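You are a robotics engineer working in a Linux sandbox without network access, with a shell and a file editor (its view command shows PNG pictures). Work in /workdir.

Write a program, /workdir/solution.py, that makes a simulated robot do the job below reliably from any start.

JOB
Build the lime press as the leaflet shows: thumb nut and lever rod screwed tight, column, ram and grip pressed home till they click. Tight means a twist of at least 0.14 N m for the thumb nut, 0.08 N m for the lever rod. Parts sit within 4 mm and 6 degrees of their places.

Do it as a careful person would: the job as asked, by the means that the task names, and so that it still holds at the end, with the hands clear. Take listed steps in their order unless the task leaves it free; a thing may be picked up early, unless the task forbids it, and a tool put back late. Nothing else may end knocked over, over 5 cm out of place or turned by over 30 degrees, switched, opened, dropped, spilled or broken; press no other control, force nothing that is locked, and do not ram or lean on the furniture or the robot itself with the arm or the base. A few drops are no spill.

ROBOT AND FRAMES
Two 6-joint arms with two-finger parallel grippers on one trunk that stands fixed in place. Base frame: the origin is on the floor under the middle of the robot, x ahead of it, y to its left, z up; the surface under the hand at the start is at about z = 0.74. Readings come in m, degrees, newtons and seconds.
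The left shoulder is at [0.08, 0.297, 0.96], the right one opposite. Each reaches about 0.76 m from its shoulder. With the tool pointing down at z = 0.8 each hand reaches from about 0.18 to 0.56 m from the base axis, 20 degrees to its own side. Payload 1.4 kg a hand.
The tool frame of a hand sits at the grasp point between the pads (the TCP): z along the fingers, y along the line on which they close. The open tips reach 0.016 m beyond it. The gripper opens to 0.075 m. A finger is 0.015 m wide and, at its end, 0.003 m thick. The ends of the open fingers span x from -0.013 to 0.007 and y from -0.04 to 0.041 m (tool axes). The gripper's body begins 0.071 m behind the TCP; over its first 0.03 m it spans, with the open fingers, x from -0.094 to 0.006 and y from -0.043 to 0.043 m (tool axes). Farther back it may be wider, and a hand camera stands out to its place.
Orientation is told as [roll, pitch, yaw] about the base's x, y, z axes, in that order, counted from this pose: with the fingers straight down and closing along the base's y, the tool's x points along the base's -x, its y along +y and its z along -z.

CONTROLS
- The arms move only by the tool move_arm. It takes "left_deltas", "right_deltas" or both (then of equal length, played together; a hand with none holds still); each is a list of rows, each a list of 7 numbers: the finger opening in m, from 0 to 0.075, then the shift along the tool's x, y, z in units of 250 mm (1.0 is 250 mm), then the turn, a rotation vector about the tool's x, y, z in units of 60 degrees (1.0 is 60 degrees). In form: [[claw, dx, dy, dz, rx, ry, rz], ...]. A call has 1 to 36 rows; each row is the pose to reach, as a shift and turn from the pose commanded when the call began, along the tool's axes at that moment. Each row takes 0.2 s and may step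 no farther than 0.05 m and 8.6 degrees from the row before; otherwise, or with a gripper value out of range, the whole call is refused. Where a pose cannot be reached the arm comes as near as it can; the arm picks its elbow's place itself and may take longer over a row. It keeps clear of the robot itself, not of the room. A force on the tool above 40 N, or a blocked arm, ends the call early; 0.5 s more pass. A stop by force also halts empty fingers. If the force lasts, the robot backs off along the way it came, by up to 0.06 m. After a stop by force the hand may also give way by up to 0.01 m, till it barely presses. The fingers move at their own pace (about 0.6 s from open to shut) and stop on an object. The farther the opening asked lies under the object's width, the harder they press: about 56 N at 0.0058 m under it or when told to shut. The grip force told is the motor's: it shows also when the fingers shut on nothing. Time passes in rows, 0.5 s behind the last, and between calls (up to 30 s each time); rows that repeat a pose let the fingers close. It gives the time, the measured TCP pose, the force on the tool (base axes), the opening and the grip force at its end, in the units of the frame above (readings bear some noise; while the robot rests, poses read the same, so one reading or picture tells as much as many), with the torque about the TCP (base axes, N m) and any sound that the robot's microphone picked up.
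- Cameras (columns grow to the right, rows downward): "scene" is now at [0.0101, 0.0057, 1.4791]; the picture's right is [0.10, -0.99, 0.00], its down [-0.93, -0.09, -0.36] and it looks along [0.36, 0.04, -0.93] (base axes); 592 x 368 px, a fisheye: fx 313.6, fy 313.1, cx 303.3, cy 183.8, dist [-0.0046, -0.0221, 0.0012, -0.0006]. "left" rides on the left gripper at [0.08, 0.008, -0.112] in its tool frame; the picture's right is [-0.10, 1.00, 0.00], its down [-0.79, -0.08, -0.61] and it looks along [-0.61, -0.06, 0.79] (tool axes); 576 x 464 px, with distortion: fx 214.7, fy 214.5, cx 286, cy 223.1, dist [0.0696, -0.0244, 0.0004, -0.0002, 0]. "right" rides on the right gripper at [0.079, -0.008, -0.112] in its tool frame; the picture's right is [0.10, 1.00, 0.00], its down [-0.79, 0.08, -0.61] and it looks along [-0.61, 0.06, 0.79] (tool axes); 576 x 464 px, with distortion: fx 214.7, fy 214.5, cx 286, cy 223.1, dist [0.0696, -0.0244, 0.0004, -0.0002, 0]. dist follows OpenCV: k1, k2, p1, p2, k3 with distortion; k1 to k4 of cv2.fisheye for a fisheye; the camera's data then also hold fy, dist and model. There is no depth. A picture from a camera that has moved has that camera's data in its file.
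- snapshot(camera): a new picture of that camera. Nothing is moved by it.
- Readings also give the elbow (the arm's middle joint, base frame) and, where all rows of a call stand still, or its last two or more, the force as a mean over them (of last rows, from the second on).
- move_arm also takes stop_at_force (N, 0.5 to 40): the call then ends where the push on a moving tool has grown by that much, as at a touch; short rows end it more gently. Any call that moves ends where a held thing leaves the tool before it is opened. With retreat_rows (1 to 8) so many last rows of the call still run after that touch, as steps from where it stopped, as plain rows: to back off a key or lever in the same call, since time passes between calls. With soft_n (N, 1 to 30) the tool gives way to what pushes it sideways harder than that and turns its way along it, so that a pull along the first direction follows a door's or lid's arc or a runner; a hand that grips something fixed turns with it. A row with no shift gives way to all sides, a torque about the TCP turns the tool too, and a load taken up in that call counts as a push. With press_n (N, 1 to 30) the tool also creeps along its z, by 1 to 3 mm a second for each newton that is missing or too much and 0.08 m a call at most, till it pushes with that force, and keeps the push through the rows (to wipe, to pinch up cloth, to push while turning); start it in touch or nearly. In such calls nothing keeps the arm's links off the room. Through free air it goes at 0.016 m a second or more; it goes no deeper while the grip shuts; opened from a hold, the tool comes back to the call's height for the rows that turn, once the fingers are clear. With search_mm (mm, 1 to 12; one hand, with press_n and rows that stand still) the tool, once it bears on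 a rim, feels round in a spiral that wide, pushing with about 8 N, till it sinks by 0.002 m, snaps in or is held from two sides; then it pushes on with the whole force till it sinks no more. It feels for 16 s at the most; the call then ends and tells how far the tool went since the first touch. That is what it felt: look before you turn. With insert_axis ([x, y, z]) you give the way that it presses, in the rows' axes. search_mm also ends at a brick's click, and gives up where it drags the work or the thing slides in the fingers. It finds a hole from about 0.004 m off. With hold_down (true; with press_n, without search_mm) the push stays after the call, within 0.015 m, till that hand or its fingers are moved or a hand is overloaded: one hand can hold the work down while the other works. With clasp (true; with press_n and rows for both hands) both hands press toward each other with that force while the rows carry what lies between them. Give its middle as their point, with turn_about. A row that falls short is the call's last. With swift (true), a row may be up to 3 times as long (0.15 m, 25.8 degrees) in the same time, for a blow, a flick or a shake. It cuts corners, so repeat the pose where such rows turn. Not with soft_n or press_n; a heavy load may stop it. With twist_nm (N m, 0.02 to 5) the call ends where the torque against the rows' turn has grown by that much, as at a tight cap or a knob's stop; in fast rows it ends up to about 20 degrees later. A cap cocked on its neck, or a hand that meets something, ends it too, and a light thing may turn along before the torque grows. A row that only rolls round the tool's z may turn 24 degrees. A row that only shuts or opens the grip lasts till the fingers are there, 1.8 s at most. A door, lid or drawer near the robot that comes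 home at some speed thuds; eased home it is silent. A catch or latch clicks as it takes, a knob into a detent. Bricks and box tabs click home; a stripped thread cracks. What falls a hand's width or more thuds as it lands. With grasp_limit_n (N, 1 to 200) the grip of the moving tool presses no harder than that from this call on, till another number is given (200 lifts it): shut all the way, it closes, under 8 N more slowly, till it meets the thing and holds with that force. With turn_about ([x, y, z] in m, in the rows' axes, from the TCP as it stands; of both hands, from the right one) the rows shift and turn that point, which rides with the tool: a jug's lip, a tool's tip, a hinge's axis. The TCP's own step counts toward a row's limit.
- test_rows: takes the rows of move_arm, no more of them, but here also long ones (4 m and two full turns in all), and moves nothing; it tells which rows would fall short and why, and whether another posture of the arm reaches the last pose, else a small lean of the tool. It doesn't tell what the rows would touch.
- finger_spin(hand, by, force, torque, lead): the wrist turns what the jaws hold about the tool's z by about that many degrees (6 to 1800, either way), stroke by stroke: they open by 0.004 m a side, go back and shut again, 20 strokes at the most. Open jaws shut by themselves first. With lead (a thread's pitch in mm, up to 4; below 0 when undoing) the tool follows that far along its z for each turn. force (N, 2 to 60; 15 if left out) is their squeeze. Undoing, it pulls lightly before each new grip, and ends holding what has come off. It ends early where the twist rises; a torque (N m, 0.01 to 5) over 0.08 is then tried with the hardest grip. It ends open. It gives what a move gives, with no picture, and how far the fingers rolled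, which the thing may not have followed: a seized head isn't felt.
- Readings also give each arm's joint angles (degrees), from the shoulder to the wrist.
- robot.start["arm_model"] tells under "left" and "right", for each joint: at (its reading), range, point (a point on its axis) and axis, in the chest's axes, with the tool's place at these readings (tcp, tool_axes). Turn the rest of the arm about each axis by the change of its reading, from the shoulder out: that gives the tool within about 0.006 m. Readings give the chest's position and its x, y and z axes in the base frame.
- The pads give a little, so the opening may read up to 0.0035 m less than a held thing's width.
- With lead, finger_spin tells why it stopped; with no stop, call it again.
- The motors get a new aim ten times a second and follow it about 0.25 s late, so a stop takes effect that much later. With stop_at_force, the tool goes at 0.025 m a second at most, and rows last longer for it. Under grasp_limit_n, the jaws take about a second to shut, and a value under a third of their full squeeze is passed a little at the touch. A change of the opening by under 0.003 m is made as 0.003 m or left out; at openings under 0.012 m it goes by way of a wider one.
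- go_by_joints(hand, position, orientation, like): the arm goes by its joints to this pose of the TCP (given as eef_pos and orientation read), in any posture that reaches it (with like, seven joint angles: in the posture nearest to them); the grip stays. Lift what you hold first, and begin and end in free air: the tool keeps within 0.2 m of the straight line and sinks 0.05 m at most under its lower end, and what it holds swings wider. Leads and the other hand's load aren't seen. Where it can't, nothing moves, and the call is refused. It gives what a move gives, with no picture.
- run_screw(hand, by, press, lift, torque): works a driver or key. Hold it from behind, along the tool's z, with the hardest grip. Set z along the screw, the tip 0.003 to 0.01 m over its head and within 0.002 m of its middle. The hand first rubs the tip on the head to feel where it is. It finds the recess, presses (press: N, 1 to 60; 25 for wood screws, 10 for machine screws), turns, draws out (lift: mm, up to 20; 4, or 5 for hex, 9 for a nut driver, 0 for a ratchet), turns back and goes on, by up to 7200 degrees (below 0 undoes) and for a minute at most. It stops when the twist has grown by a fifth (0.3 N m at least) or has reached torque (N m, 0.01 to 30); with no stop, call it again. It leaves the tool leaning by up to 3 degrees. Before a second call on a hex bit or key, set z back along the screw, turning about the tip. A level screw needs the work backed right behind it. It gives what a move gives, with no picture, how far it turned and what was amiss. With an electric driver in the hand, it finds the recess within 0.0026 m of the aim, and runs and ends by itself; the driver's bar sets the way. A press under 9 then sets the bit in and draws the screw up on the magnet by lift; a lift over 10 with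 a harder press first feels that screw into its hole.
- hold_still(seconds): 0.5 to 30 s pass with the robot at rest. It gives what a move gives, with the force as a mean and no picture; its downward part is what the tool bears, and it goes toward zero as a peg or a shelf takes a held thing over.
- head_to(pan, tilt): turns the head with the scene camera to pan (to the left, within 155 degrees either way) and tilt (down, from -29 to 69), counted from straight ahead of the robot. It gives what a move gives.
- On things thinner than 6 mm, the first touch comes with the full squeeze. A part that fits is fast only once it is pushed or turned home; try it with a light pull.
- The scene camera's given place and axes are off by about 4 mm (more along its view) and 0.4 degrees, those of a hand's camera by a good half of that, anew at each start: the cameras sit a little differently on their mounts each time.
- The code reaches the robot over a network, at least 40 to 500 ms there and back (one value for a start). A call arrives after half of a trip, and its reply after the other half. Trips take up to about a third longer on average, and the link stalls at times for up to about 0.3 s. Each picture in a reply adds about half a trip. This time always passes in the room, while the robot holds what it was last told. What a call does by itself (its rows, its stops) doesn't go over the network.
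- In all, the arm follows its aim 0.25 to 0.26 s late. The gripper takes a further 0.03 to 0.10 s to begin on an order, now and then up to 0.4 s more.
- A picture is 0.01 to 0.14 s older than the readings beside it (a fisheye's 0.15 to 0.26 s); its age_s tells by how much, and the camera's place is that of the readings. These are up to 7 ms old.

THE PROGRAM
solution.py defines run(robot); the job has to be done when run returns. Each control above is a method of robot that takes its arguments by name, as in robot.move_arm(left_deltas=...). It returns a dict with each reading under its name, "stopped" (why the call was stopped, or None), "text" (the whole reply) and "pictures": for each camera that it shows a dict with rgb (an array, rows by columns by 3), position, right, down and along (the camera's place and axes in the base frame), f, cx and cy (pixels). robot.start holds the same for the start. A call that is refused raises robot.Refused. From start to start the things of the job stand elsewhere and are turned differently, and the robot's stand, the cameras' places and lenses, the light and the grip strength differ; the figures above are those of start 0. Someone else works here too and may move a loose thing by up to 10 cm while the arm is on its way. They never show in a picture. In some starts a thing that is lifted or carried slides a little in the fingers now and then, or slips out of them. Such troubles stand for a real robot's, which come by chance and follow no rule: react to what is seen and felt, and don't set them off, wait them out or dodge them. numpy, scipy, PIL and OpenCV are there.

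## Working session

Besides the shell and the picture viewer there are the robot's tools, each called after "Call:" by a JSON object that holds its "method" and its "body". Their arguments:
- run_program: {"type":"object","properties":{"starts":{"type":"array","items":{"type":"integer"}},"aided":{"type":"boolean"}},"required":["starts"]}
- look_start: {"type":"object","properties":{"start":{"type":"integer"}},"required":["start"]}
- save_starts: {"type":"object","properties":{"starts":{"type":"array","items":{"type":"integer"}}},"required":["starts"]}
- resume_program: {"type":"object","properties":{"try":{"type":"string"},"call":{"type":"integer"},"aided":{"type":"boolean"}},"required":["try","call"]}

Start 0 reads:
time_s: 0.0
left_eef_pos: [0.3679, 0.2395, 0.9623]
left_orientation: [0.5, -0.2, 0.0]
left_contact_force: [-0.6, -0.4, -0.2]
left_moment: [-0.03, 0.04, 0.03]
left_gripper_width: 0.075
left_gripper_force: 0.0
left_joint angles: [10.0, 18.6, 0.0, 86.9, 74.4, 90.5, 10.0]
left_elbow: [0.1621, 0.2822, 1.21]
right_eef_pos: [0.2812, -0.4371, 0.9616]
right_orientation: [-0.5, 0.5, -0.1]
right_contact_force: [0.6, -0.8, 0.8]
right_moment: [0.0, -0.05, 0.01]
right_gripper_width: 0.075
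right_gripper_force: 0.1
right_joint angles: [-27.0, 6.1, 0.0, 102.4, 71.7, 90.7, -26.9]
right_elbow: [0.1029, -0.3221, 1.2221]
chest position: [0.0, 0.0, 0.9601]
chest axes: [[1.0, 0.0, 0.0], [0.0, 1.0, 0.0], [0.0, 0.0, 1.0]]
head pan, tilt: [5.8, 68.8]
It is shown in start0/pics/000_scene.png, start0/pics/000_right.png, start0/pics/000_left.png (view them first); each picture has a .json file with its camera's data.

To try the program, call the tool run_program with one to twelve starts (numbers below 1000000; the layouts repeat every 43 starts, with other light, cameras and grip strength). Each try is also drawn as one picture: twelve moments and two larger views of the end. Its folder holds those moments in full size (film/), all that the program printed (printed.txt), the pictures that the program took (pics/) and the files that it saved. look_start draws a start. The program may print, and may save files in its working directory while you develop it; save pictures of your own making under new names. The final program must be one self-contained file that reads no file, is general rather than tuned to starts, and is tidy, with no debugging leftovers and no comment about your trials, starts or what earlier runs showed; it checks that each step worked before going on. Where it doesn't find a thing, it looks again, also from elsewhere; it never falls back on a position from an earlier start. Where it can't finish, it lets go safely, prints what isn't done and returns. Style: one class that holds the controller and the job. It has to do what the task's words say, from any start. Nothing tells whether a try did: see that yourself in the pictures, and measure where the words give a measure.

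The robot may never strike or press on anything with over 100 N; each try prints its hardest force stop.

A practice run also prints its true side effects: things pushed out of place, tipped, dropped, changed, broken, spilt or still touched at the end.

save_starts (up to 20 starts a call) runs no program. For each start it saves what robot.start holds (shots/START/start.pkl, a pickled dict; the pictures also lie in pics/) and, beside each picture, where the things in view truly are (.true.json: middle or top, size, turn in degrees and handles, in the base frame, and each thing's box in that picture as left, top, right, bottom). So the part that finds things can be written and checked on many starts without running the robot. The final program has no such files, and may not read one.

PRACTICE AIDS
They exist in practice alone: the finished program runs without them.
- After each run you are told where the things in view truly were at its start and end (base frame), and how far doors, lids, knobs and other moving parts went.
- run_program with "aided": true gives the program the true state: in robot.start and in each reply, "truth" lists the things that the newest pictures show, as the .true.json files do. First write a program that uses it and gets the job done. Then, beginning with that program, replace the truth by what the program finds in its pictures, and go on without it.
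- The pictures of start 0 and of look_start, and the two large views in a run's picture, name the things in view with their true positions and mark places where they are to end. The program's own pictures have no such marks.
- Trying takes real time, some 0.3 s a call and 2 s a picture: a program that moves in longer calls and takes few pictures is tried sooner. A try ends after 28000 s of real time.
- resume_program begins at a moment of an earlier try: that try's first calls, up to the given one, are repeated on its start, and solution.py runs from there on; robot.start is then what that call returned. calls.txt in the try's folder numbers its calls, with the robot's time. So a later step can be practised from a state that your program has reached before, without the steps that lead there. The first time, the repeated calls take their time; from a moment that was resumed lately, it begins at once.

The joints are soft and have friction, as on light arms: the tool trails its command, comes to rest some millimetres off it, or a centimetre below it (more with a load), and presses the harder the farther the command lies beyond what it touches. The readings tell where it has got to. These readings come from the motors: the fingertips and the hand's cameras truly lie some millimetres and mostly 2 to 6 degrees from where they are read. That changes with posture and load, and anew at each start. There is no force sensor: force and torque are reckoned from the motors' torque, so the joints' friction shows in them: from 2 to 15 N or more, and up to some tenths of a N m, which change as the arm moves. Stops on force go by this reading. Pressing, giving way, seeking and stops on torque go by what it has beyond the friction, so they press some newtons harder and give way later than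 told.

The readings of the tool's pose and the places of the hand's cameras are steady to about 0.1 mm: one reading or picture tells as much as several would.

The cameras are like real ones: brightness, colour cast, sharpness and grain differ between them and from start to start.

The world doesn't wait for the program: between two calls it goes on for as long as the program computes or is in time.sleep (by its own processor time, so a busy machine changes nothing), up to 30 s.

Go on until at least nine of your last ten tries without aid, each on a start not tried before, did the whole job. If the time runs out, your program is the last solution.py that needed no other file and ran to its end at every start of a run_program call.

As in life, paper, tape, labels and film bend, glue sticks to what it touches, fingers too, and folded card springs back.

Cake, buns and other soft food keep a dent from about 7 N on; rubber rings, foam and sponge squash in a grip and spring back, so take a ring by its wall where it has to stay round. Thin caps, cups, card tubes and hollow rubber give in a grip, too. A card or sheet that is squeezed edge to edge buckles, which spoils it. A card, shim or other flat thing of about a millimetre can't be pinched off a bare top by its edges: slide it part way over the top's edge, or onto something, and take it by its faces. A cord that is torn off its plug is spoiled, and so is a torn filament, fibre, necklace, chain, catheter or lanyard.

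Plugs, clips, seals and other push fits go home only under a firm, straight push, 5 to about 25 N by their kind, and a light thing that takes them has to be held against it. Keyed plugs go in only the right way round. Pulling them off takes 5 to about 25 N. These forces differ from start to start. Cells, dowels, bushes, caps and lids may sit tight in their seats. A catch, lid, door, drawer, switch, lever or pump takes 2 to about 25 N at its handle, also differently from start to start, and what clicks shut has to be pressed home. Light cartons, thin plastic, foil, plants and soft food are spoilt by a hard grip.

```bash
cd /workdir; ls -laR . | head -50; cat start0/pics/*.json; nproc; free -g; python3 -V; pip list 2>/dev/null
```

```text
.:
total 16
drwxr-xr-x  4 agent agent 4096 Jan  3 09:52 .
drwxr-xr-x 22 root  root  4096 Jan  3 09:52 ..
drwxr-xr-x  2 agent agent 4096 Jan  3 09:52 pics
drwxr-xr-x  3 agent agent 4096 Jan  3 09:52 start0

./pics:
total 8
drwxr-xr-x 2 agent agent 4096 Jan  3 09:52 .
drwxr-xr-x 4 agent agent 4096 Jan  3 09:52 ..

./start0:
total 12
drwxr-xr-x 3 agent agent 4096 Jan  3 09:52 .
drwxr-xr-x 4 agent agent 4096 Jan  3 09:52 ..
drwxr-xr-x 2 agent agent 4096 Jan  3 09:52 pics

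./start0/pics:
total 948
drwxr-xr-x 2 agent agent   4096 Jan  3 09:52 .
drwxr-xr-x 3 agent agent   4096 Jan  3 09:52 ..
-rw-r--r-- 1 agent agent    277 Jan  1  1970 000_left.json
-rw-r--r-- 1 agent agent 316083 Jan  1  1970 000_left.png
-rw-r--r-- 1 agent agent    277 Jan  1  1970 000_right.json
-rw-r--r-- 1 agent agent 302736 Jan  1  1970 000_right.png
-rw-r--r-- 1 agent agent    275 Jan  1  1970 000_scene.json
-rw-r--r-- 1 agent agent 327168 Jan  1  1970 000_scene.png
{"position": [0.2871, 0.2468, 1.0719], "right": [0.0964, 0.9954, 0.0074], "down": [0.7849, -0.0806, 0.6142], "along": [0.612, -0.0534, -0.7891], "f": 214.7, "cx": 286.0, "cy": 223.1, "fy": 214.5, "dist": [0.0696, -0.0244, 0.0004, -0.0002, 0], "model": "radial", "age_s": 0.048}{"position": [0.2012, -0.4432, 1.075], "right": [-0.0958, 0.9954, -0.0094], "down": [0.7933, 0.082, 0.6032], "along": [0.6012, 0.0502, -0.7975], "f": 214.7, "cx": 286.0, "cy": 223.1, "fy": 214.5, "dist": [0.0696, -0.0244, 0.0004, -0.0002, 0], "model": "radial", "age_s": 0.037}{"position": [0.0101, 0.0057, 1.4791], "right": [0.1015, -0.9948, 0.0], "down": [-0.9272, -0.0946, -0.3624], "along": [0.3605, 0.0368, -0.932], "f": 313.6, "cx": 303.3, "cy": 183.8, "fy": 313.1, "dist": [-0.0046, -0.0221, 0.0012, -0.0006], "model": "fisheye", "age_s": 0.219}2
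               total        used        free      shared  buff/cache   available
Mem:               3           0           3           0           0           3
Swap:              0           0           0
Python 3.13.15
```

View /workdir/start0/pics/000_scene.png

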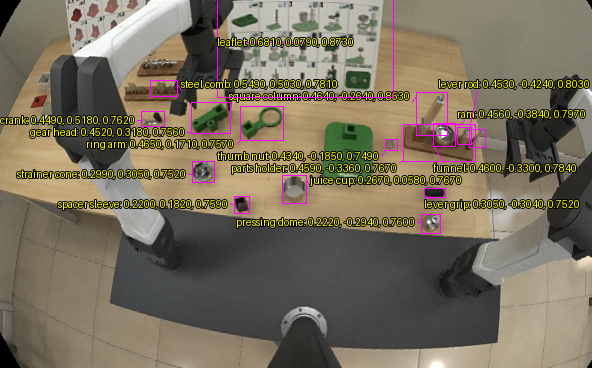

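View /workdir/start0/pics/000_right.png

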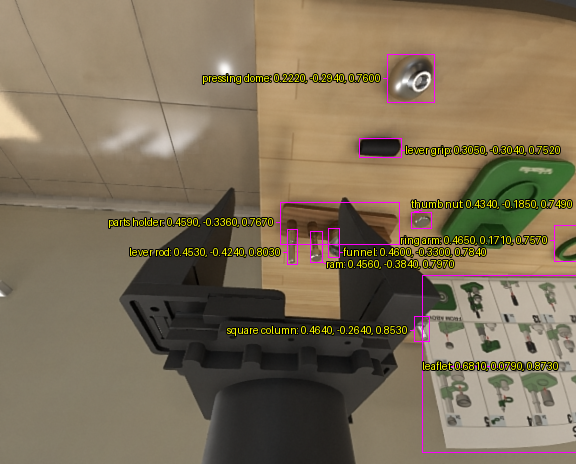

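View /workdir/start0/pics/000_left.png

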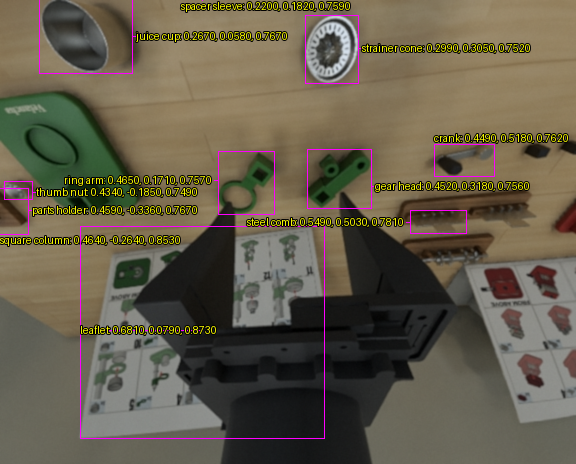

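Call:
{"method": "save_starts", "body": {"starts": [0,1,2,3,4,5,6,7,8,9,10,11,12,13,14,15,16,17,18,19]}}

```text
shots/0: start.pkl, pics/000_scene.true.json, pics/000_right.true.json, pics/000_left.true.json
shots/1: start.pkl, pics/000_scene.true.json, pics/000_right.true.json, pics/000_left.true.json
shots/2: start.pkl, pics/000_scene.true.json, pics/000_right.true.json, pics/000_left.true.json
shots/3: start.pkl, pics/000_scene.true.json, pics/000_right.true.json, pics/000_left.true.json
shots/4: start.pkl, pics/000_scene.true.json, pics/000_right.true.json, pics/000_left.true.json
shots/5: start.pkl, pics/000_scene.true.json, pics/000_right.true.json, pics/000_left.true.json
shots/6: start.pkl, pics/000_scene.true.json, pics/000_right.true.json, pics/000_left.true.json
shots/7: start.pkl, pics/000_scene.true.json, pics/000_right.true.json, pics/000_left.true.json
shots/8: start.pkl, pics/000_scene.true.json, pics/000_right.true.json, pics/000_left.true.json
shots/9: start.pkl, pics/000_scene.true.json, pics/000_right.true.json, pics/000_left.true.json
shots/10: start.pkl, pics/000_scene.true.json, pics/000_right.true.json, pics/000_left.true.json
shots/11: start.pkl, pics/000_scene.true.json, pics/000_right.true.json, pics/000_left.true.json
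shots/12: start.pkl, pics/000_scene.true.json, pics/000_right.true.json, pics/000_left.true.json
shots/13: start.pkl, pics/000_scene.true.json, pics/000_right.true.json, pics/000_left.true.json
shots/14: start.pkl, pics/000_scene.true.json, pics/000_right.true.json, pics/000_left.true.json
shots/15: start.pkl, pics/000_scene.true.json, pics/000_right.true.json, pics/000_left.true.json
shots/16: start.pkl, pics/000_scene.true.json, pics/000_right.true.json, pics/000_left.true.json
shots/17: start.pkl, pics/000_scene.true.json, pics/000_right.true.json, pics/000_left.true.json
shots/18: start.pkl, pics/000_scene.true.json, pics/000_right.true.json, pics/000_left.true.json
shots/19: start.pkl, pics/000_scene.true.json, pics/000_right.true.json, pics/000_left.true.json
```

```bash
cd /workdir; ls -R shots | head -40; cat shots/0/pics/*scene.true.json; python3 -c "
import numpy, scipy, cv2, PIL; print(numpy.__version__, scipy.__version__, cv2.__version__, PIL.__version__)"; python3 -c "import matplotlib"; python3 -c "import sklearn"; python3 -c "import torch"; python3 -c "import numba"; which gcc g++ cc
```

```text
shots:
0
1
10
11
12
13
14
15
16
17
18
19
2
3
4
5
6
7
8
9

shots/0:
pics
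start.pkl

shots/0/pics:
000_left.json
000_left.png
000_left.true.json
000_right.json
000_right.png
000_right.true.json
000_scene.json
000_scene.png
000_scene.true.json

shots/1:
pics
start.pkl
{"time_s": 0.0, "things": [{"name": "juice cup", "centre": [0.267, 0.058, 0.767], "size": [0.054, 0.054, 0.054], "yaw": -174.0, "tilt": 0, "foot_top_z": [0.74, 0.794], "box": [282, 175, 306, 203]}, {"name": "ring arm", "centre": [0.465, 0.171, 0.757], "size": [0.066, 0.124, 0.034], "yaw": 47.0, "tilt": 0, "foot_top_z": [0.74, 0.774], "box": [240, 106, 283, 140]}, {"name": "funnel", "centre": [0.46, -0.33, 0.784], "size": [0.058, 0.058, 0.04], "yaw": -94.0, "tilt": 0, "foot_top_z": [0.764, 0.804], "box": [433, 123, 455, 146]}, {"name": "strainer cone", "centre": [0.299, 0.305, 0.752], "size": [0.058, 0.058, 0.025], "yaw": 76.0, "tilt": 0, "foot_top_z": [0.74, 0.765], "box": [192, 161, 214, 182]}, {"name": "pressing dome", "centre": [0.222, -0.294, 0.76], "size": [0.046, 0.046, 0.04], "yaw": 103.0, "tilt": 0, "foot_top_z": [0.74, 0.78], "box": [421, 214, 440, 233]}, {"name": "spacer sleeve", "centre": [0.22, 0.182, 0.759], "size": [0.026, 0.026, 0.038], "yaw": 22.0, "tilt": 0, "foot_top_z": [0.74, 0.778], "box": [234, 196, 249, 213]}, {"name": "gear head", "centre": [0.452, 0.318, 0.756], "size": [0.054, 0.104, 0.032], "yaw": -138.0, "tilt": 0, "foot_top_z": [0.74, 0.772], "box": [191, 102, 230, 133]}, {"name": "square column", "centre": [0.464, -0.264, 0.853], "size": [0.026, 0.026, 0.198], "yaw": -94.0, "tilt": 0, "foot_top_z": [0.754, 0.952], "box": [416, 92, 447, 135]}, {"name": "thumb nut", "centre": [0.434, -0.185, 0.749], "size": [0.028, 0.028, 0.018], "yaw": -33.0, "tilt": 0, "foot_top_z": [0.74, 0.757], "box": [385, 139, 397, 150]}, {"name": "ram", "centre": [0.456, -0.384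, 0.797], "size": [0.018, 0.018, 0.086], "yaw": -94.0, "tilt": 0, "foot_top_z": [0.754, 0.84], "box": [457, 127, 471, 144]}, {"name": "lever rod", "centre": [0.453, -0.424, 0.803], "size": [0.016, 0.016, 0.098], "yaw": -94.0, "tilt": 0, "foot_top_z": [0.754, 0.852], "box": [469, 129, 485, 147]}, {"name": "lever grip", "centre": [0.305, -0.304, 0.752], "size": [0.025, 0.025, 0.054], "yaw": -88.0, "tilt": 88, "foot_top_z": [0.738, 0.765], "box": [424, 188, 445, 197]}, {"name": "parts holder", "centre": [0.459, -0.336, 0.767], "size": [0.216, 0.072, 0.054], "yaw": -94.0, "tilt": 0, "foot_top_z": [0.74, 0.794], "box": [403, 124, 475, 161]}, {"name": "crank", "centre": [0.449, 0.518, 0.762], "size": [0.075, 0.02, 0.044], "yaw": -82.0, "tilt": 0, "foot_top_z": [0.74, 0.784], "box": [141, 111, 164, 126]}, {"name": "leaflet", "centre": [0.681, 0.079, 0.873], "size": [0.42, 0.193, 0.265], "yaw": -86.0, "tilt": 0, "foot_top_z": [0.74, 1.005], "box": [217, -7, 393, 97]}, {"name": "steel comb", "centre": [0.549, 0.503, 0.781], "size": [0.083, 0.014, 0.054], "yaw": -90.0, "tilt": 0, "foot_top_z": [0.754, 0.808], "box": [150, 80, 177, 96]}]}2.3.5 1.16.1 4.12.0 12.3.0Traceback (most recent call last):
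  File "<string>", line 1, in <module>
    import matplotlib
ModuleNotFoundError: No module named 'matplotlib'
Traceback (most recent call last):
  File "<string>", line 1, in <module>
    import sklearn
ModuleNotFoundError: No module named 'sklearn'
Traceback (most recent call last):
  File "<string>", line 1, in <module>
    import torch
ModuleNotFoundError: No module named 'torch'
Traceback (most recent call last):
  File "<string>", line 1, in <module>
    import numba
ModuleNotFoundError: No module named 'numba'
which: no gcc in (/usr/local/sbin:/usr/local/bin:/usr/sbin:/usr/bin:/sbin:/bin)
which: no g++ in (/usr/local/sbin:/usr/local/bin:/usr/sbin:/usr/bin:/sbin:/bin)
which: no cc in (/usr/local/sbin:/usr/local/bin:/usr/sbin:/usr/bin:/sbin:/bin)
```

```bash
cd /workdir; python3 -c "
import pickle, pprint
d=pickle.load(open('shots/0/start.pkl','rb'))
for k,v in d.items():
    if k=='pictures':
        for c,p in v.items():
            print(c,{a:(b.shape if hasattr(b,'shape') and a=='rgb' else b) for a,b in p.items()})
    else: print(k, ':', v)
"
mkdir -p tmp
python3 -c "
import cv2, numpy as np
ims=[cv2.imread(f'shots/{i}/pics/000_scene.png') for i in range(20)]
for k in range(0,20,6):
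    s=ims[k:k+6]
    while len(s)<6: s.append(s[0]*0)
    m=np.vstack([np.hstack(s[i:i+2]) for i in (0,2,4)])
    cv2.imwrite(f'tmp/m{k}.png',m)
"
```

```text
stopped : None
text : time_s: 0.0
left_eef_pos: [0.3679, 0.2395, 0.9623]
left_orientation: [0.5, -0.2, 0.0]
left_contact_force: [-0.6, -0.4, -0.2]
left_moment: [-0.03, 0.04, 0.03]
left_gripper_width: 0.075
left_gripper_force: 0.0
left_joint angles: [10.0, 18.6, 0.0, 86.9, 74.4, 90.5, 10.0]
left_elbow: [0.1621, 0.2822, 1.21]
right_eef_pos: [0.2812, -0.4371, 0.9616]
right_orientation: [-0.5, 0.5, -0.1]
right_contact_force: [0.6, -0.8, 0.8]
right_moment: [0.0, -0.05, 0.01]
right_gripper_width: 0.075
right_gripper_force: 0.1
right_joint angles: [-27.0, 6.1, 0.0, 102.4, 71.7, 90.7, -26.9]
right_elbow: [0.1029, -0.3221, 1.2221]
chest position: [0.0, 0.0, 0.9601]
chest axes: [[1.0, 0.0, 0.0], [0.0, 1.0, 0.0], [0.0, 0.0, 1.0]]
head pan, tilt: [5.8, 68.8]
time_s : 0.0
left_eef_pos : [0.3679, 0.2395, 0.9623]
left_orientation : [0.5, -0.2, 0.0]
left_contact_force : [-0.6, -0.4, -0.2]
left_moment : [-0.03, 0.04, 0.03]
left_gripper_width : 0.075
left_gripper_force : 0.0
left_joint angles : [10.0, 18.6, 0.0, 86.9, 74.4, 90.5, 10.0]
left_elbow : [0.1621, 0.2822, 1.21]
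right_eef_pos : [0.2812, -0.4371, 0.9616]
right_orientation : [-0.5, 0.5, -0.1]
right_contact_force : [0.6, -0.8, 0.8]
right_moment : [0.0, -0.05, 0.01]
right_gripper_width : 0.075
right_gripper_force : 0.1
right_joint angles : [-27.0, 6.1, 0.0, 102.4, 71.7, 90.7, -26.9]
right_elbow : [0.1029, -0.3221, 1.2221]
chest position : [0.0, 0.0, 0.9601]
chest axes : [[1.0, 0.0, 0.0], [0.0, 1.0, 0.0], [0.0, 0.0, 1.0]]
head pan, tilt : [5.8, 68.8]
scene {'position': array([0.0101, 0.0057, 1.4791]), 'right': array([ 0.1015, -0.9948,  0.    ]), 'down': array([-0.9272, -0.0946, -0.3624]), 'along': array([ 0.3605,  0.0368, -0.932 ]), 'f': 313.6, 'cx': 303.3, 'cy': 183.8, 'fy': 313.1, 'dist': array([-0.0046, -0.0221,  0.0012, -0.0006]), 'model': 'fisheye', 'age_s': 0.219, 'rgb': (368, 592, 3)}
right {'position': array([ 0.2012, -0.4432,  1.075 ]), 'right': array([-0.0958,  0.9954, -0.0094]), 'down': array([0.7933, 0.082 , 0.6032]), 'along': array([ 0.6012,  0.0502, -0.7975]), 'f': 214.7, 'cx': 286.0, 'cy': 223.1, 'fy': 214.5, 'dist': array([ 0.0696, -0.0244,  0.0004, -0.0002,  0.    ]), 'model': 'radial', 'age_s': 0.037, 'rgb': (464, 576, 3)}
left {'position': array([0.2871, 0.2468, 1.0719]), 'right': array([0.0964, 0.9954, 0.0074]), 'down': array([ 0.7849, -0.0806,  0.6142]), 'along': array([ 0.612 , -0.0534, -0.7891]), 'f': 214.7, 'cx': 286.0, 'cy': 223.1, 'fy': 214.5, 'dist': array([ 0.0696, -0.0244,  0.0004, -0.0002,  0.    ]), 'model': 'radial', 'age_s': 0.048, 'rgb': (464, 576, 3)}
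arm_model : {'left': {'at': [9.97, 18.57, 0.0, 86.86, 74.41, 90.51, 10.01], 'range': [[-148.0, 173.0], [-88.0, 118.0], [0.0, 0.0], [2.0, 175.0], [-88.0, 88.0], [2.0, 178.0], [-118.0, 118.0]], 'point': [[0.06, 0.3, -0.0409], [0.0797, 0.2965, 0.0], [0.0797, 0.2965, 0.0], [0.1625, 0.282, 0.2503], [0.4108, 0.2383, 0.2429], [0.4499, 0.2314, 0.169], [0.4112, 0.2386, 0.1336]], 'axis': [[0.0, 0.0, -1.0], [0.1732, 0.9849, 0.0], [0.0, 0.0, 0.0], [0.1732, 0.9849, 0.0], [0.1732, 0.9849, 0.0], [0.9849, -0.1732, 0.0028], [-0.0043, -0.0082, 1.0]], 'slides': [False, False, False, False, False, False, False], 'tcp': [0.3677, 0.2396, 0.0024], 'tool_axes': [[-1.0, -0.0006, -0.0043], [-0.0007, 1.0, 0.0082], [0.0043, 0.0082, -1.0]]}, 'right': {'at': [-26.98, 6.13, 0.0, 102.41, 71.7, 90.72, -26.87], 'range': [[-148.0, 173.0], [-88.0, 118.0], [0.0, 0.0], [2.0, 175.0], [-88.0, 88.0], [2.0, 178.0], [-118.0, 118.0]], 'point': [[0.06, -0.3, -0.0409], [0.0778, -0.3091, 0.0], [0.0778, -0.3091, 0.0], [0.103, -0.3218, 0.2625], [0.327, -0.4359, 0.2415], [0.3619, -0.4537, 0.1673], [0.3263, -0.4361, 0.1322]], 'axis': [[0.0, 0.0, 1.0], [0.4537, 0.8912, 0.0], [0.0, 0.0, 0.0], [0.4537, 0.8912, 0.0], [0.4537, 0.8912, 0.0], [-0.8912, 0.4537, 0.0042], [-0.0095, -0.0093, -0.9999]], 'slides': [False, False, False, False, False, False, False], 'tcp': [0.2811, -0.4372, 0.0016], 'tool_axes': [[-1.0, 0.0019, 0.0095], [0.0018, 1.0, -0.0094], [-0.0095, -0.0093, -0.9999]]}}
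```

View /workdir/tmp/m0.png

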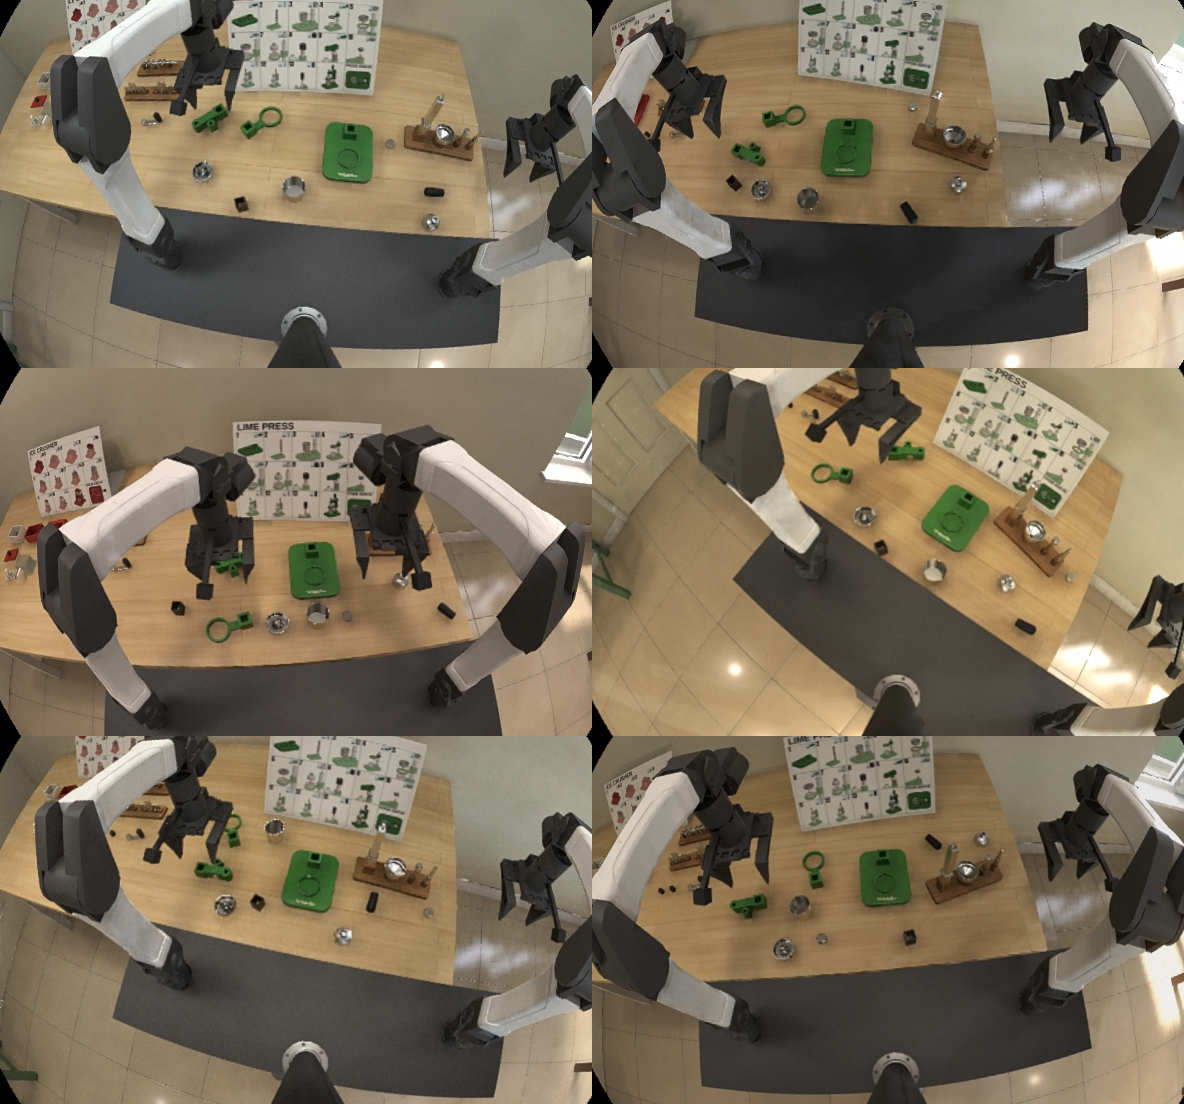

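View /workdir/tmp/m6.png

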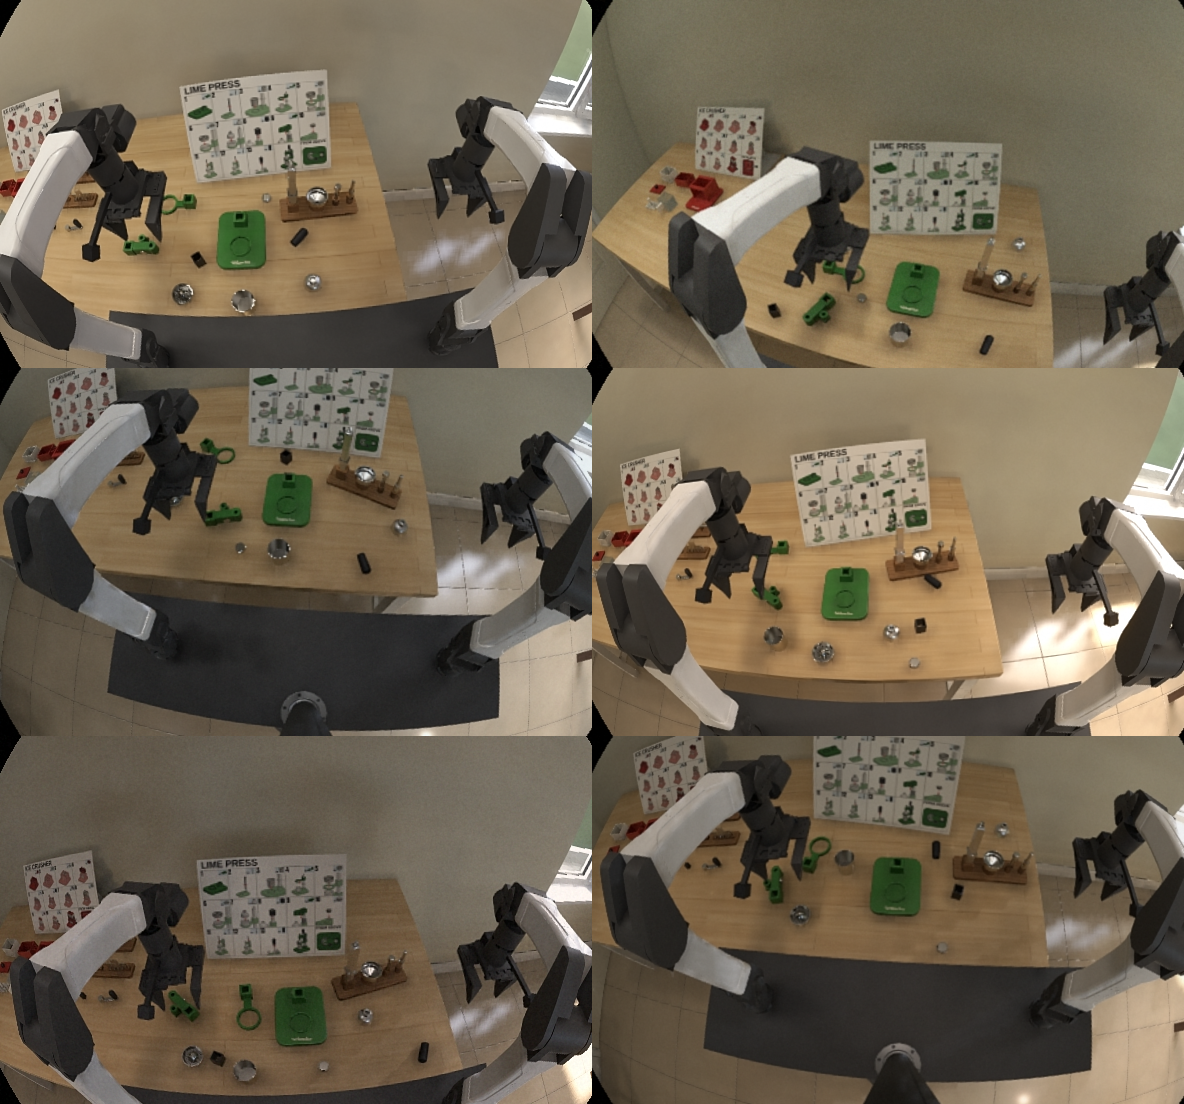

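```bash
cd /workdir; python3 -c "
import json,glob,collections
T=collections.defaultdict(dict)
for i in range(20):
    for f in glob.glob(f'shots/{i}/pics/*.true.json'):
        for t in json.load(open(f))['things']:
            T[t['name']][i]=t
for n,d in T.items():
    t=list(d.values())[0]
    print(n,len(d),{k:v for k,v in t.items() if k not in('name','box','centre')})
    print('   ',' | '.join(f\"{i}:{t['centre'][0]:.2f},{t['centre'][1]:.2f},{t.get('yaw'):.0f}\" for i,t in d.items()))
    print('   sizes',set(tuple(t['size']) for t in d.values()), set(t['tilt'] for t in d.values()), set(t['foot_top_z'][0] for t in d.values()))
"
```

```text
juice cup 20 {'size': [0.054, 0.054, 0.054], 'yaw': -174.0, 'tilt': 0, 'foot_top_z': [0.74, 0.794]}
    0:0.27,0.06,-174 | 1:0.23,0.20,20 | 2:0.30,-0.07,-22 | 3:0.23,0.09,-64 | 4:0.52,0.21,-164 | 5:0.36,0.20,155 | 6:0.21,0.12,52 | 7:0.34,0.09,-39 | 8:0.32,0.09,10 | 9:0.34,0.31,97 | 10:0.24,0.12,-71 | 11:0.45,0.17,78 | 12:0.23,0.14,-70 | 13:0.45,0.16,158 | 14:0.38,0.01,85 | 15:0.35,-0.18,168 | 16:0.22,-0.12,-19 | 17:0.27,0.02,76 | 18:0.35,0.26,80 | 19:0.62,0.08,-177
   sizes {(0.054, 0.054, 0.054)} {0} {0.74}
ring arm 20 {'size': [0.066, 0.124, 0.034], 'yaw': 47.0, 'tilt': 0, 'foot_top_z': [0.74, 0.774]}
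    0:0.47,0.17,47 | 1:0.49,0.33,16 | 2:0.30,0.16,-167 | 3:0.31,0.49,-160 | 4:0.52,0.34,117 | 5:0.50,0.17,99 | 6:0.52,0.34,178 | 7:0.51,0.29,1 | 8:0.67,0.32,-27 | 9:0.66,0.40,-176 | 10:0.42,0.12,-84 | 11:0.49,0.27,78 | 12:0.61,0.37,80 | 13:0.47,0.29,8 | 14:0.51,0.43,-97 | 15:0.34,0.21,-58 | 16:0.48,0.15,-112 | 17:0.30,0.20,45 | 18:0.22,0.26,23 | 19:0.41,0.26,-30
   sizes {(0.066, 0.124, 0.034)} {0} {0.74}
funnel 20 {'size': [0.058, 0.058, 0.04], 'yaw': -94.0, 'tilt': 0, 'foot_top_z': [0.764, 0.804]}
    0:0.46,-0.33,-94 | 1:0.41,-0.14,-109 | 2:0.51,-0.32,-94 | 3:0.46,-0.06,-102 | 4:0.46,-0.13,-94 | 5:0.41,-0.23,-73 | 6:0.48,-0.08,-87 | 7:0.54,-0.16,-98 | 8:0.56,-0.13,-111 | 9:0.59,-0.09,-80 | 10:0.49,-0.22,-78 | 11:0.47,-0.23,-90 | 12:0.46,-0.15,-88 | 13:0.46,-0.28,-89 | 14:0.55,-0.08,-85 | 15:0.54,-0.23,-94 | 16:0.43,-0.24,-78 | 17:0.50,-0.26,-90 | 18:0.51,-0.19,-92 | 19:0.58,-0.34,-74
   sizes {(0.058, 0.058, 0.04)} {0} {0.764}
strainer cone 20 {'size': [0.058, 0.058, 0.025], 'yaw': 76.0, 'tilt': 0, 'foot_top_z': [0.74, 0.765]}
    0:0.30,0.30,76 | 1:0.27,0.35,-40 | 2:0.30,0.04,-71 | 3:0.26,0.32,-150 | 4:0.28,0.28,170 | 5:0.27,0.25,76 | 6:0.24,0.28,-125 | 7:0.60,0.32,-156 | 8:0.48,0.42,43 | 9:0.31,0.18,149 | 10:0.28,0.26,-21 | 11:0.30,0.28,82 | 12:0.26,0.35,83 | 13:0.22,0.20,53 | 14:0.30,0.28,-165 | 15:0.34,0.34,177 | 16:0.23,0.31,21 | 17:0.27,-0.15,86 | 18:0.45,0.24,-93 | 19:0.46,0.13,-5
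   sizes {(0.058, 0.058, 0.025)} {0} {0.74}
pressing dome 20 {'size': [0.046, 0.046, 0.04], 'yaw': 103.0, 'tilt': 0, 'foot_top_z': [0.74, 0.78]}
    0:0.22,-0.29,103 | 1:0.29,-0.15,-21 | 2:0.39,-0.30,80 | 3:0.32,-0.07,171 | 4:0.26,-0.03,32 | 5:0.55,-0.32,85 | 6:0.26,-0.05,64 | 7:0.72,-0.23,36 | 8:0.43,-0.23,24 | 9:0.37,0.00,-154 | 10:0.38,-0.19,-134 | 11:0.61,-0.28,24 | 12:0.35,-0.21,128 | 13:0.61,-0.35,115 | 14:0.38,-0.20,71 | 15:0.67,-0.26,5 | 16:0.59,-0.27,-168 | 17:0.26,-0.32,135 | 18:0.28,-0.26,-106 | 19:0.36,-0.20,-174
   sizes {(0.046, 0.046, 0.04)} {0} {0.74}
spacer sleeve 20 {'size': [0.026, 0.026, 0.038], 'yaw': 22.0, 'tilt': 0, 'foot_top_z': [0.74, 0.778]}
    0:0.22,0.18,22 | 1:0.28,0.43,136 | 2:0.35,0.30,86 | 3:0.21,0.23,63 | 4:0.30,0.20,-109 | 5:0.26,-0.07,-79 | 6:0.34,0.24,32 | 7:0.32,0.43,-144 | 8:0.64,0.10,-35 | 9:0.39,-0.07,10 | 10:0.28,0.19,69 | 11:0.38,-0.13,166 | 12:0.47,0.30,96 | 13:0.30,0.16,43 | 14:0.29,0.21,-76 | 15:0.33,0.10,-134 | 16:0.37,0.22,52 | 17:0.58,-0.01,-98 | 18:0.38,-0.12,85 | 19:0.52,0.04,-157
   sizes {(0.026, 0.026, 0.038)} {0} {0.74}
gear head 20 {'size': [0.054, 0.104, 0.032], 'yaw': -138.0, 'tilt': 0, 'foot_top_z': [0.74, 0.772]}
    0:0.45,0.32,-138 | 1:0.37,0.41,-19 | 2:0.47,0.15,-164 | 3:0.49,0.36,35 | 4:0.38,0.34,0 | 5:0.39,0.36,-175 | 6:0.39,0.42,1 | 7:0.36,0.31,-113 | 8:0.44,0.26,12 | 9:0.48,0.36,-31 | 10:0.42,0.31,139 | 11:0.38,0.37,101 | 12:0.34,0.48,-178 | 13:0.22,0.06,-78 | 14:0.43,0.31,-179 | 15:0.47,0.29,5 | 16:0.27,0.10,107 | 17:0.46,0.18,163 | 18:0.28,0.43,69 | 19:0.33,0.09,-95
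   sizes {(0.054, 0.104, 0.032)} {0} {0.74}
square column 20 {'size': [0.026, 0.026, 0.198], 'yaw': -94.0, 'tilt': 0, 'foot_top_z': [0.754, 0.952]}
    0:0.46,-0.26,-94 | 1:0.43,-0.08,-109 | 2:0.51,-0.25,-94 | 3:0.47,0.00,-102 | 4:0.46,-0.06,-94 | 5:0.40,-0.17,-73 | 6:0.48,-0.01,-87 | 7:0.55,-0.10,-98 | 8:0.59,-0.07,-111 | 9:0.58,-0.02,-80 | 10:0.48,-0.16,-78 | 11:0.47,-0.16,-90 | 12:0.46,-0.09,-88 | 13:0.46,-0.21,-89 | 14:0.55,-0.01,-85 | 15:0.55,-0.16,-94 | 16:0.41,-0.17,-78 | 17:0.50,-0.19,-90 | 18:0.51,-0.12,-92 | 19:0.56,-0.28,-74
   sizes {(0.026, 0.026, 0.198)} {0} {0.754}
thumb nut 20 {'size': [0.028, 0.028, 0.018], 'yaw': -33.0, 'tilt': 0, 'foot_top_z': [0.74, 0.757]}
    0:0.43,-0.18,-33 | 1:0.53,-0.04,-128 | 2:0.30,-0.14,-48 | 3:0.44,-0.22,24 | 4:0.37,-0.24,-149 | 5:0.29,0.15,-18 | 6:0.52,0.06,-11 | 7:0.43,0.21,-164 | 8:0.34,0.19,-135 | 9:0.29,-0.05,-93 | 10:0.25,-0.07,104 | 11:0.23,-0.09,-150 | 12:0.54,0.14,-96 | 13:0.30,-0.18,127 | 14:0.62,0.24,106 | 15:0.34,-0.08,-10 | 16:0.23,0.03,-164 | 17:0.35,-0.18,-18 | 18:0.22,-0.17,-9 | 19:0.40,-0.38,157
   sizes {(0.028, 0.028, 0.018)} {0} {0.74}
ram 20 {'size': [0.018, 0.018, 0.086], 'yaw': -94.0, 'tilt': 0, 'foot_top_z': [0.754, 0.84]}
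    0:0.46,-0.38,-94 | 1:0.40,-0.20,-109 | 2:0.51,-0.37,-94 | 3:0.45,-0.12,-102 | 4:0.45,-0.18,-94 | 5:0.43,-0.29,-73 | 6:0.49,-0.13,-87 | 7:0.53,-0.21,-98 | 8:0.54,-0.18,-111 | 9:0.60,-0.14,-80 | 10:0.50,-0.27,-78 | 11:0.47,-0.28,-90 | 12:0.46,-0.20,-88 | 13:0.46,-0.33,-89 | 14:0.56,-0.14,-85 | 15:0.54,-0.28,-94 | 16:0.44,-0.29,-78 | 17:0.50,-0.31,-90 | 18:0.51,-0.24,-92 | 19:0.60,-0.39,-74
   sizes {(0.018, 0.018, 0.086)} {0} {0.754}
lever rod 20 {'size': [0.016, 0.016, 0.098], 'yaw': -94.0, 'tilt': 0, 'foot_top_z': [0.754, 0.852]}
    0:0.45,-0.42,-94 | 1:0.38,-0.23,-109 | 2:0.50,-0.41,-94 | 3:0.44,-0.15,-102 | 4:0.45,-0.22,-94 | 5:0.44,-0.32,-73 | 6:0.49,-0.17,-87 | 7:0.53,-0.26,-98 | 8:0.53,-0.22,-111 | 9:0.61,-0.18,-80 | 10:0.51,-0.31,-78 | 11:0.47,-0.32,-90 | 12:0.46,-0.24,-88 | 13:0.46,-0.37,-89 | 14:0.56,-0.17,-85 | 15:0.53,-0.32,-94 | 16:0.45,-0.33,-78 | 17:0.50,-0.35,-90 | 18:0.51,-0.28,-92 | 19:0.61,-0.43,-74
   sizes {(0.016, 0.016, 0.098)} {0} {0.754}
lever grip 20 {'size': [0.025, 0.025, 0.054], 'yaw': -88.0, 'tilt': 88, 'foot_top_z': [0.738, 0.765]}
    0:0.30,-0.30,-88 | 1:0.22,-0.04,33 | 2:0.28,-0.42,-137 | 3:0.25,-0.17,95 | 4:0.36,-0.09,-7 | 5:0.55,-0.17,33 | 6:0.39,-0.03,137 | 7:0.36,-0.14,163 | 8:0.32,-0.13,19 | 9:0.53,-0.12,129 | 10:0.25,-0.33,-23 | 11:0.52,-0.07,179 | 12:0.36,-0.04,-101 | 13:0.60,-0.23,-105 | 14:0.41,-0.12,11 | 15:0.41,-0.40,13 | 16:0.31,-0.20,79 | 17:0.39,-0.31,48 | 18:0.31,-0.09,66 | 19:0.30,-0.10,100
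   sizes {(0.025, 0.025, 0.054)} {88, 87} {0.738, 0.734}
parts holder 18 {'size': [0.216, 0.072, 0.054], 'yaw': -94.0, 'tilt': 0, 'foot_top_z': [0.74, 0.794]}
    0:0.46,-0.34,-94 | 1:0.41,-0.15,-109 | 2:0.51,-0.32,-94 | 3:0.46,-0.07,-102 | 4:0.46,-0.14,-94 | 5:0.42,-0.24,-73 | 6:0.48,-0.09,-87 | 7:0.54,-0.17,-98 | 8:0.56,-0.14,-111 | 10:0.49,-0.23,-78 | 11:0.47,-0.23,-90 | 12:0.46,-0.16,-88 | 13:0.46,-0.28,-89 | 15:0.54,-0.23,-94 | 16:0.43,-0.24,-78 | 17:0.50,-0.26,-90 | 18:0.51,-0.20,-92 | 19:0.58,-0.35,-74
   sizes {(0.216, 0.072, 0.054)} {0} {0.74}
crank 6 {'size': [0.075, 0.02, 0.044], 'yaw': -82.0, 'tilt': 0, 'foot_top_z': [0.74, 0.784]}
    0:0.45,0.52,-82 | 1:0.45,0.72,-82 | 4:0.45,0.67,-82 | 10:0.45,0.57,-82 | 11:0.45,0.62,-82 | 12:0.45,0.72,-82
   sizes {(0.075, 0.02, 0.044)} {0} {0.74}
leaflet 4 {'size': [0.42, 0.193, 0.265], 'yaw': -86.0, 'tilt': 0, 'foot_top_z': [0.74, 1.005]}
    0:0.68,0.08,-86 | 10:0.69,0.04,-91 | 15:0.74,0.05,-84 | 16:0.72,0.01,-79
   sizes {(0.42, 0.193, 0.265)} {0} {0.74}
steel comb 3 {'size': [0.083, 0.014, 0.054], 'yaw': -90.0, 'tilt': 0, 'foot_top_z': [0.754, 0.808]}
    0:0.55,0.50,-90 | 1:0.55,0.70,-90 | 12:0.55,0.70,-90
   sizes {(0.083, 0.014, 0.054)} {0} {0.754}
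press base 19 {'size': [0.13, 0.17, 0.048], 'yaw': -90.0, 'tilt': 0, 'foot_top_z': [0.74, 0.788]}
    1:0.40,0.13,-90 | 2:0.45,-0.07,-90 | 3:0.40,0.13,-90 | 4:0.40,0.08,-90 | 5:0.45,-0.02,-90 | 6:0.40,0.13,-90 | 7:0.49,0.08,-90 | 8:0.49,0.08,-90 | 9:0.49,0.13,-90 | 10:0.40,-0.02,-90 | 11:0.40,0.03,-90 | 12:0.40,0.13,-90 | 13:0.40,-0.02,-90 | 14:0.49,0.13,-90 | 15:0.49,-0.02,-90 | 16:0.40,-0.02,-90 | 17:0.45,-0.02,-90 | 18:0.40,0.08,-90 | 19:0.49,-0.07,-90
   sizes {(0.13, 0.17, 0.048)} {0} {0.74}
```

```bash
mkdir -p /workdir/dev && cd /workdir && cat > dev/lib0.py <<'EOF'
import numpy as np, cv2, pickle, json, time
from scipy.spatial.transform import Rotation as Rot
R0=np.diag([-1.,1.,-1.])
def rpy2R(o): return Rot.from_euler('xyz',o,degrees=True).as_matrix()@R0
def R2rpy(R): return Rot.from_matrix(R@R0).as_euler('xyz',degrees=True)
np.set_printoptions(precision=4,suppress=True,linewidth=200)
class Bot:
    def __init__(s,robot):
        s.r=robot; s.last=robot.start
        s.cmd={h:s.meas(h) for h in('left','right')}
        s.grip={h:0.075 for h in('left','right')}
        s.n=0
    def meas(s,h): return np.array(s.last[h+'_eef_pos'],float), rpy2R(s.last[h+'_orientation'])
    def rows(s,h,p,R,grip,v=0.04,w=7.5,hold=0):
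        p0,Rc=s.cmd[h]
        d=Rc.T@(np.array(p)-p0); rv=Rot.from_matrix(Rc.T@R).as_rotvec(degrees=True)
        n=int(max(1,np.ceil(np.linalg.norm(d)/v),np.ceil(np.linalg.norm(rv)/w)))
        rows=[[grip,*(d*k/n/0.25),*(rv*k/n/60)] for k in range(1,n+1)]
        return [[float(x) for x in r] for r in rows+[rows[-1]]*hold]
    def move(s,h,p=None,R=None,grip=None,v=0.04,w=7.5,hold=0,**kw):
        if p is None: p=s.cmd[h][0]
        if R is None: R=s.cmd[h][1]
        if grip is not None: s.grip[h]=grip
        rows=s.rows(h,p,R,s.grip[h],v,w,hold)
        s.last=s.r.move_arm(**{h+'_deltas':rows},**kw)
        s.cmd[h]=(np.array(p,float),R)
        mp,mR=s.meas(h)
        print('move',h,np.array(p),R2rpy(R).round(1),'err',((mp-p)*1000).round(1),Rot.from_matrix(mR@R.T).as_rotvec(degrees=True).round(1),'F',s.last[h+'_contact_force'],s.last['stopped'])
        return s.last
    def snap(s,cam,name):
        r=s.r.snapshot(camera=cam)
        pickle.dump(r,open(f'{name}.pkl','wb'))
        return r
EOF
cat > dev/e1.py <<'EOF'
def run(robot):
    b=Bot(robot)
    print(robot.start.keys())
    print(robot.start.get('truth'))
    print([m for m in dir(robot) if not m.startswith('_')])
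    r=b.move('left',[0.40,0.22,1.0],rpy2R([0,-50,0]))
    print(r['text']); print(r.keys(), r['pictures'].keys())
    r=b.snap('left','l0'); print(r['text']); print(r.keys())
    k=0
    for z,x,pit in((0.97,0.62,-62),(0.89,0.585,-62),(0.83,0.555,-55)):
        for y in ((0.22,0.13,0.04,-0.05) if k%8==0 else (-0.05,0.04,0.13,0.22)):
            k+=1
            b.move('left',[x+0.07*(0.079-y),y,z],rpy2R([0,pit,0]),hold=1)
            b.snap('left',f'l{k}')
    b.move('left',[0.40,0.22,1.0],rpy2R([0,-50,0]))
EOF
cat dev/lib0.py dev/e1.py > solution.py
```

```text
(no output)
```

Call:
{"method": "run_program", "body": {"starts": [0], "aided": true}}

```text
start 0: the program ran to its end; ended at 33 s after 27 calls; force stops 0; side effects: none; picture: runs/002_start0/film.png
truly, at the start (base frame, m): juice cup middle [0.267, 0.058, 0.767], turned -174.0 degrees; ring arm middle [0.465, 0.171, 0.757], turned 47.0 degrees; funnel middle [0.46, -0.33, 0.784], turned -94.0 degrees; strainer cone middle [0.299, 0.305, 0.752], turned 76.0 degrees; pressing dome middle [0.222, -0.294, 0.76], turned 103.0 degrees; spacer sleeve middle [0.22, 0.182, 0.759], turned 22.0 degrees; gear head middle [0.452, 0.318, 0.756], turned -138.0 degrees; square column middle [0.464, -0.264, 0.853], turned -94.0 degrees; thumb nut middle [0.434, -0.185, 0.749], turned -33.0 degrees; ram middle [0.456, -0.384, 0.797], turned -94.0 degrees; lever rod middle [0.453, -0.424, 0.803], turned -94.0 degrees; lever grip middle [0.305, -0.304, 0.752], turned -88.0 degrees; parts holder middle [0.459, -0.336, 0.767], turned -94.0 degrees; crank middle [0.449, 0.518, 0.762], turned -82.0 degrees; leaflet middle [0.681, 0.079, 0.873], turned -86.0 degrees; steel comb middle [0.549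, 0.503, 0.781], turned -90.0 degrees
truly, at the end (base frame, m): juice cup middle [0.267, 0.058, 0.767], turned -174.0 degrees; ring arm middle [0.465, 0.171, 0.757], turned 47.0 degrees; funnel middle [0.46, -0.33, 0.784], turned -94.0 degrees; strainer cone middle [0.299, 0.305, 0.752], turned 76.0 degrees; pressing dome middle [0.222, -0.294, 0.76], turned 103.0 degrees; spacer sleeve middle [0.22, 0.182, 0.759], turned 22.0 degrees; gear head middle [0.452, 0.318, 0.756], turned -138.0 degrees; square column middle [0.464, -0.264, 0.853], turned -94.0 degrees; thumb nut middle [0.434, -0.185, 0.749], turned -33.0 degrees; ram middle [0.456, -0.384, 0.797], turned -94.0 degrees; lever rod middle [0.453, -0.424, 0.803], turned -94.0 degrees; lever grip middle [0.305, -0.304, 0.752], turned -88.0 degrees; parts holder middle [0.459, -0.336, 0.767], turned -94.0 degrees; leaflet middle [0.681, 0.079, 0.873], turned -86.0 degrees; press base middle [0.395, -0.07, 0.764], turned -90.0 degrees; crank middle [0.449, 0.518, 0.762], turned -82.0 degrees
12, 0.3161, 1.214]
right_eef_pos: [0.2812, -0.4371, 0.9616]
right_orientation: [-0.5, 0.6, -0.1]
right_contact_force: [1.3, 0.4, -0.5]
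right_moment: [0.0, 0.02, -0.01]
right_gripper_width: 0.075
right_gripper_force: 0.0
right_joint angles: [-27.0, 6.1, 0.0, 102.4, 71.7, 90.7, -26.9]
right_elbow: [0.1029, -0.3221, 1.2221]
left joints allow a turn about the tool's z of: [130.0, -110.0]
chest position: [0.0, 0.0, 0.9601]
chest axes: [[1.0, 0.0, 0.0], [0.0, 1.0, 0.0], [0.0, 0.0, 1.0]]
head pan, tilt: [5.8, 68.8]
dict_keys(['stopped', 'text', 'time_s', 'left_eef_pos', 'left_orientation', 'left_contact_force', 'left_moment', 'left_gripper_width', 'left_gripper_force', 'left_joint angles', 'left_elbow', 'right_eef_pos', 'right_orientation', 'right_contact_force', 'right_moment', 'right_gripper_width', 'right_gripper_force', 'right_joint angles', 'right_elbow', "left joints allow a turn about the tool's z of", 'chest position', 'chest axes', 'head pan, tilt', 'truth', 'pictures']) dict_keys([])
taken
dict_keys(['stopped', 'text', 'taken', 'truth', 'pictures'])
move left [0.6101 0.22   0.97  ] [  0. -62.   0.] err [-5.3 -0.4  1.2] [0.2 0.5 0.2] F [-5.4, 0.7, 0.3] None
move left [0.6164 0.13   0.97  ] [  0. -62.   0.] err [0.2 0.9 5.4] [-0.1 -0.6 -0.4] F [-3.8, 2.0, 0.2] None
move left [0.6227 0.04   0.97  ] [  0. -62.   0.] err [-1.3  0.8  5.5] [-0.4 -0.5 -0.5] F [-4.5, 3.1, -1.2] None
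move left [ 0.629 -0.05   0.97 ] [  0. -62.   0.] err [-0.8  0.3 13.4] [-0.8 -0.9 -0.4] F [-4.0, 2.9, -0.5] None
move left [ 0.594 -0.05   0.89 ] [  0. -62.   0.] err [ 4.1  2.6 -9. ] [ 0.5  0.8 -0.3] F [6.3, -5.1, -0.2] None
move left [0.5877 0.04   0.89  ] [  0. -62.   0.] err [-0.5  0.8 -7.4] [0.4 0.6 0.4] F [5.5, -5.1, 0.0] None
move left [0.5814 0.13   0.89  ] [  0. -62.   0.] err [-0.5  1.  -5.7] [0.3 0.7 0.4] F [3.6, -1.9, -0.3] None
move left [0.5751 0.22   0.89  ] [  0. -62.   0.] err [ 0.5  0.1 -4.2] [0.1 0.8 0.4] F [3.6, -0.7, -0.3] None
move left [0.5451 0.22   0.83  ] [  0. -55.   0.] err [5.8 1.1 9.1] [ 0.1 -0.8  0.3] F [0.6, -0.2, 2.7] None
move left [0.5514 0.13   0.83  ] [  0. -55.   0.] err [0.3 0.4 6.2] [-0.5 -0.4 -0.2] F [-4.0, 1.9, 1.2] None
move left [0.5577 0.04   0.83  ] [  0. -55.   0.] err [-0.  -1.1  5.1] [-0.6 -0.3 -0.3] F [-4.1, 3.1, 0.9] None
move left [ 0.564 -0.05   0.83 ] [  0. -55.   0.] err [2.1 1.4 5.4] [-0.7 -0.2 -0.3] F [-4.2, 4.0, 0.6] None
move left [0.4  0.22 1.  ] [  0. -50.   0.] err [ 4.4 -4.5  3.8] [-0.1 -1.1  0.3] F [2.7, -2.8, 1.8] None
```

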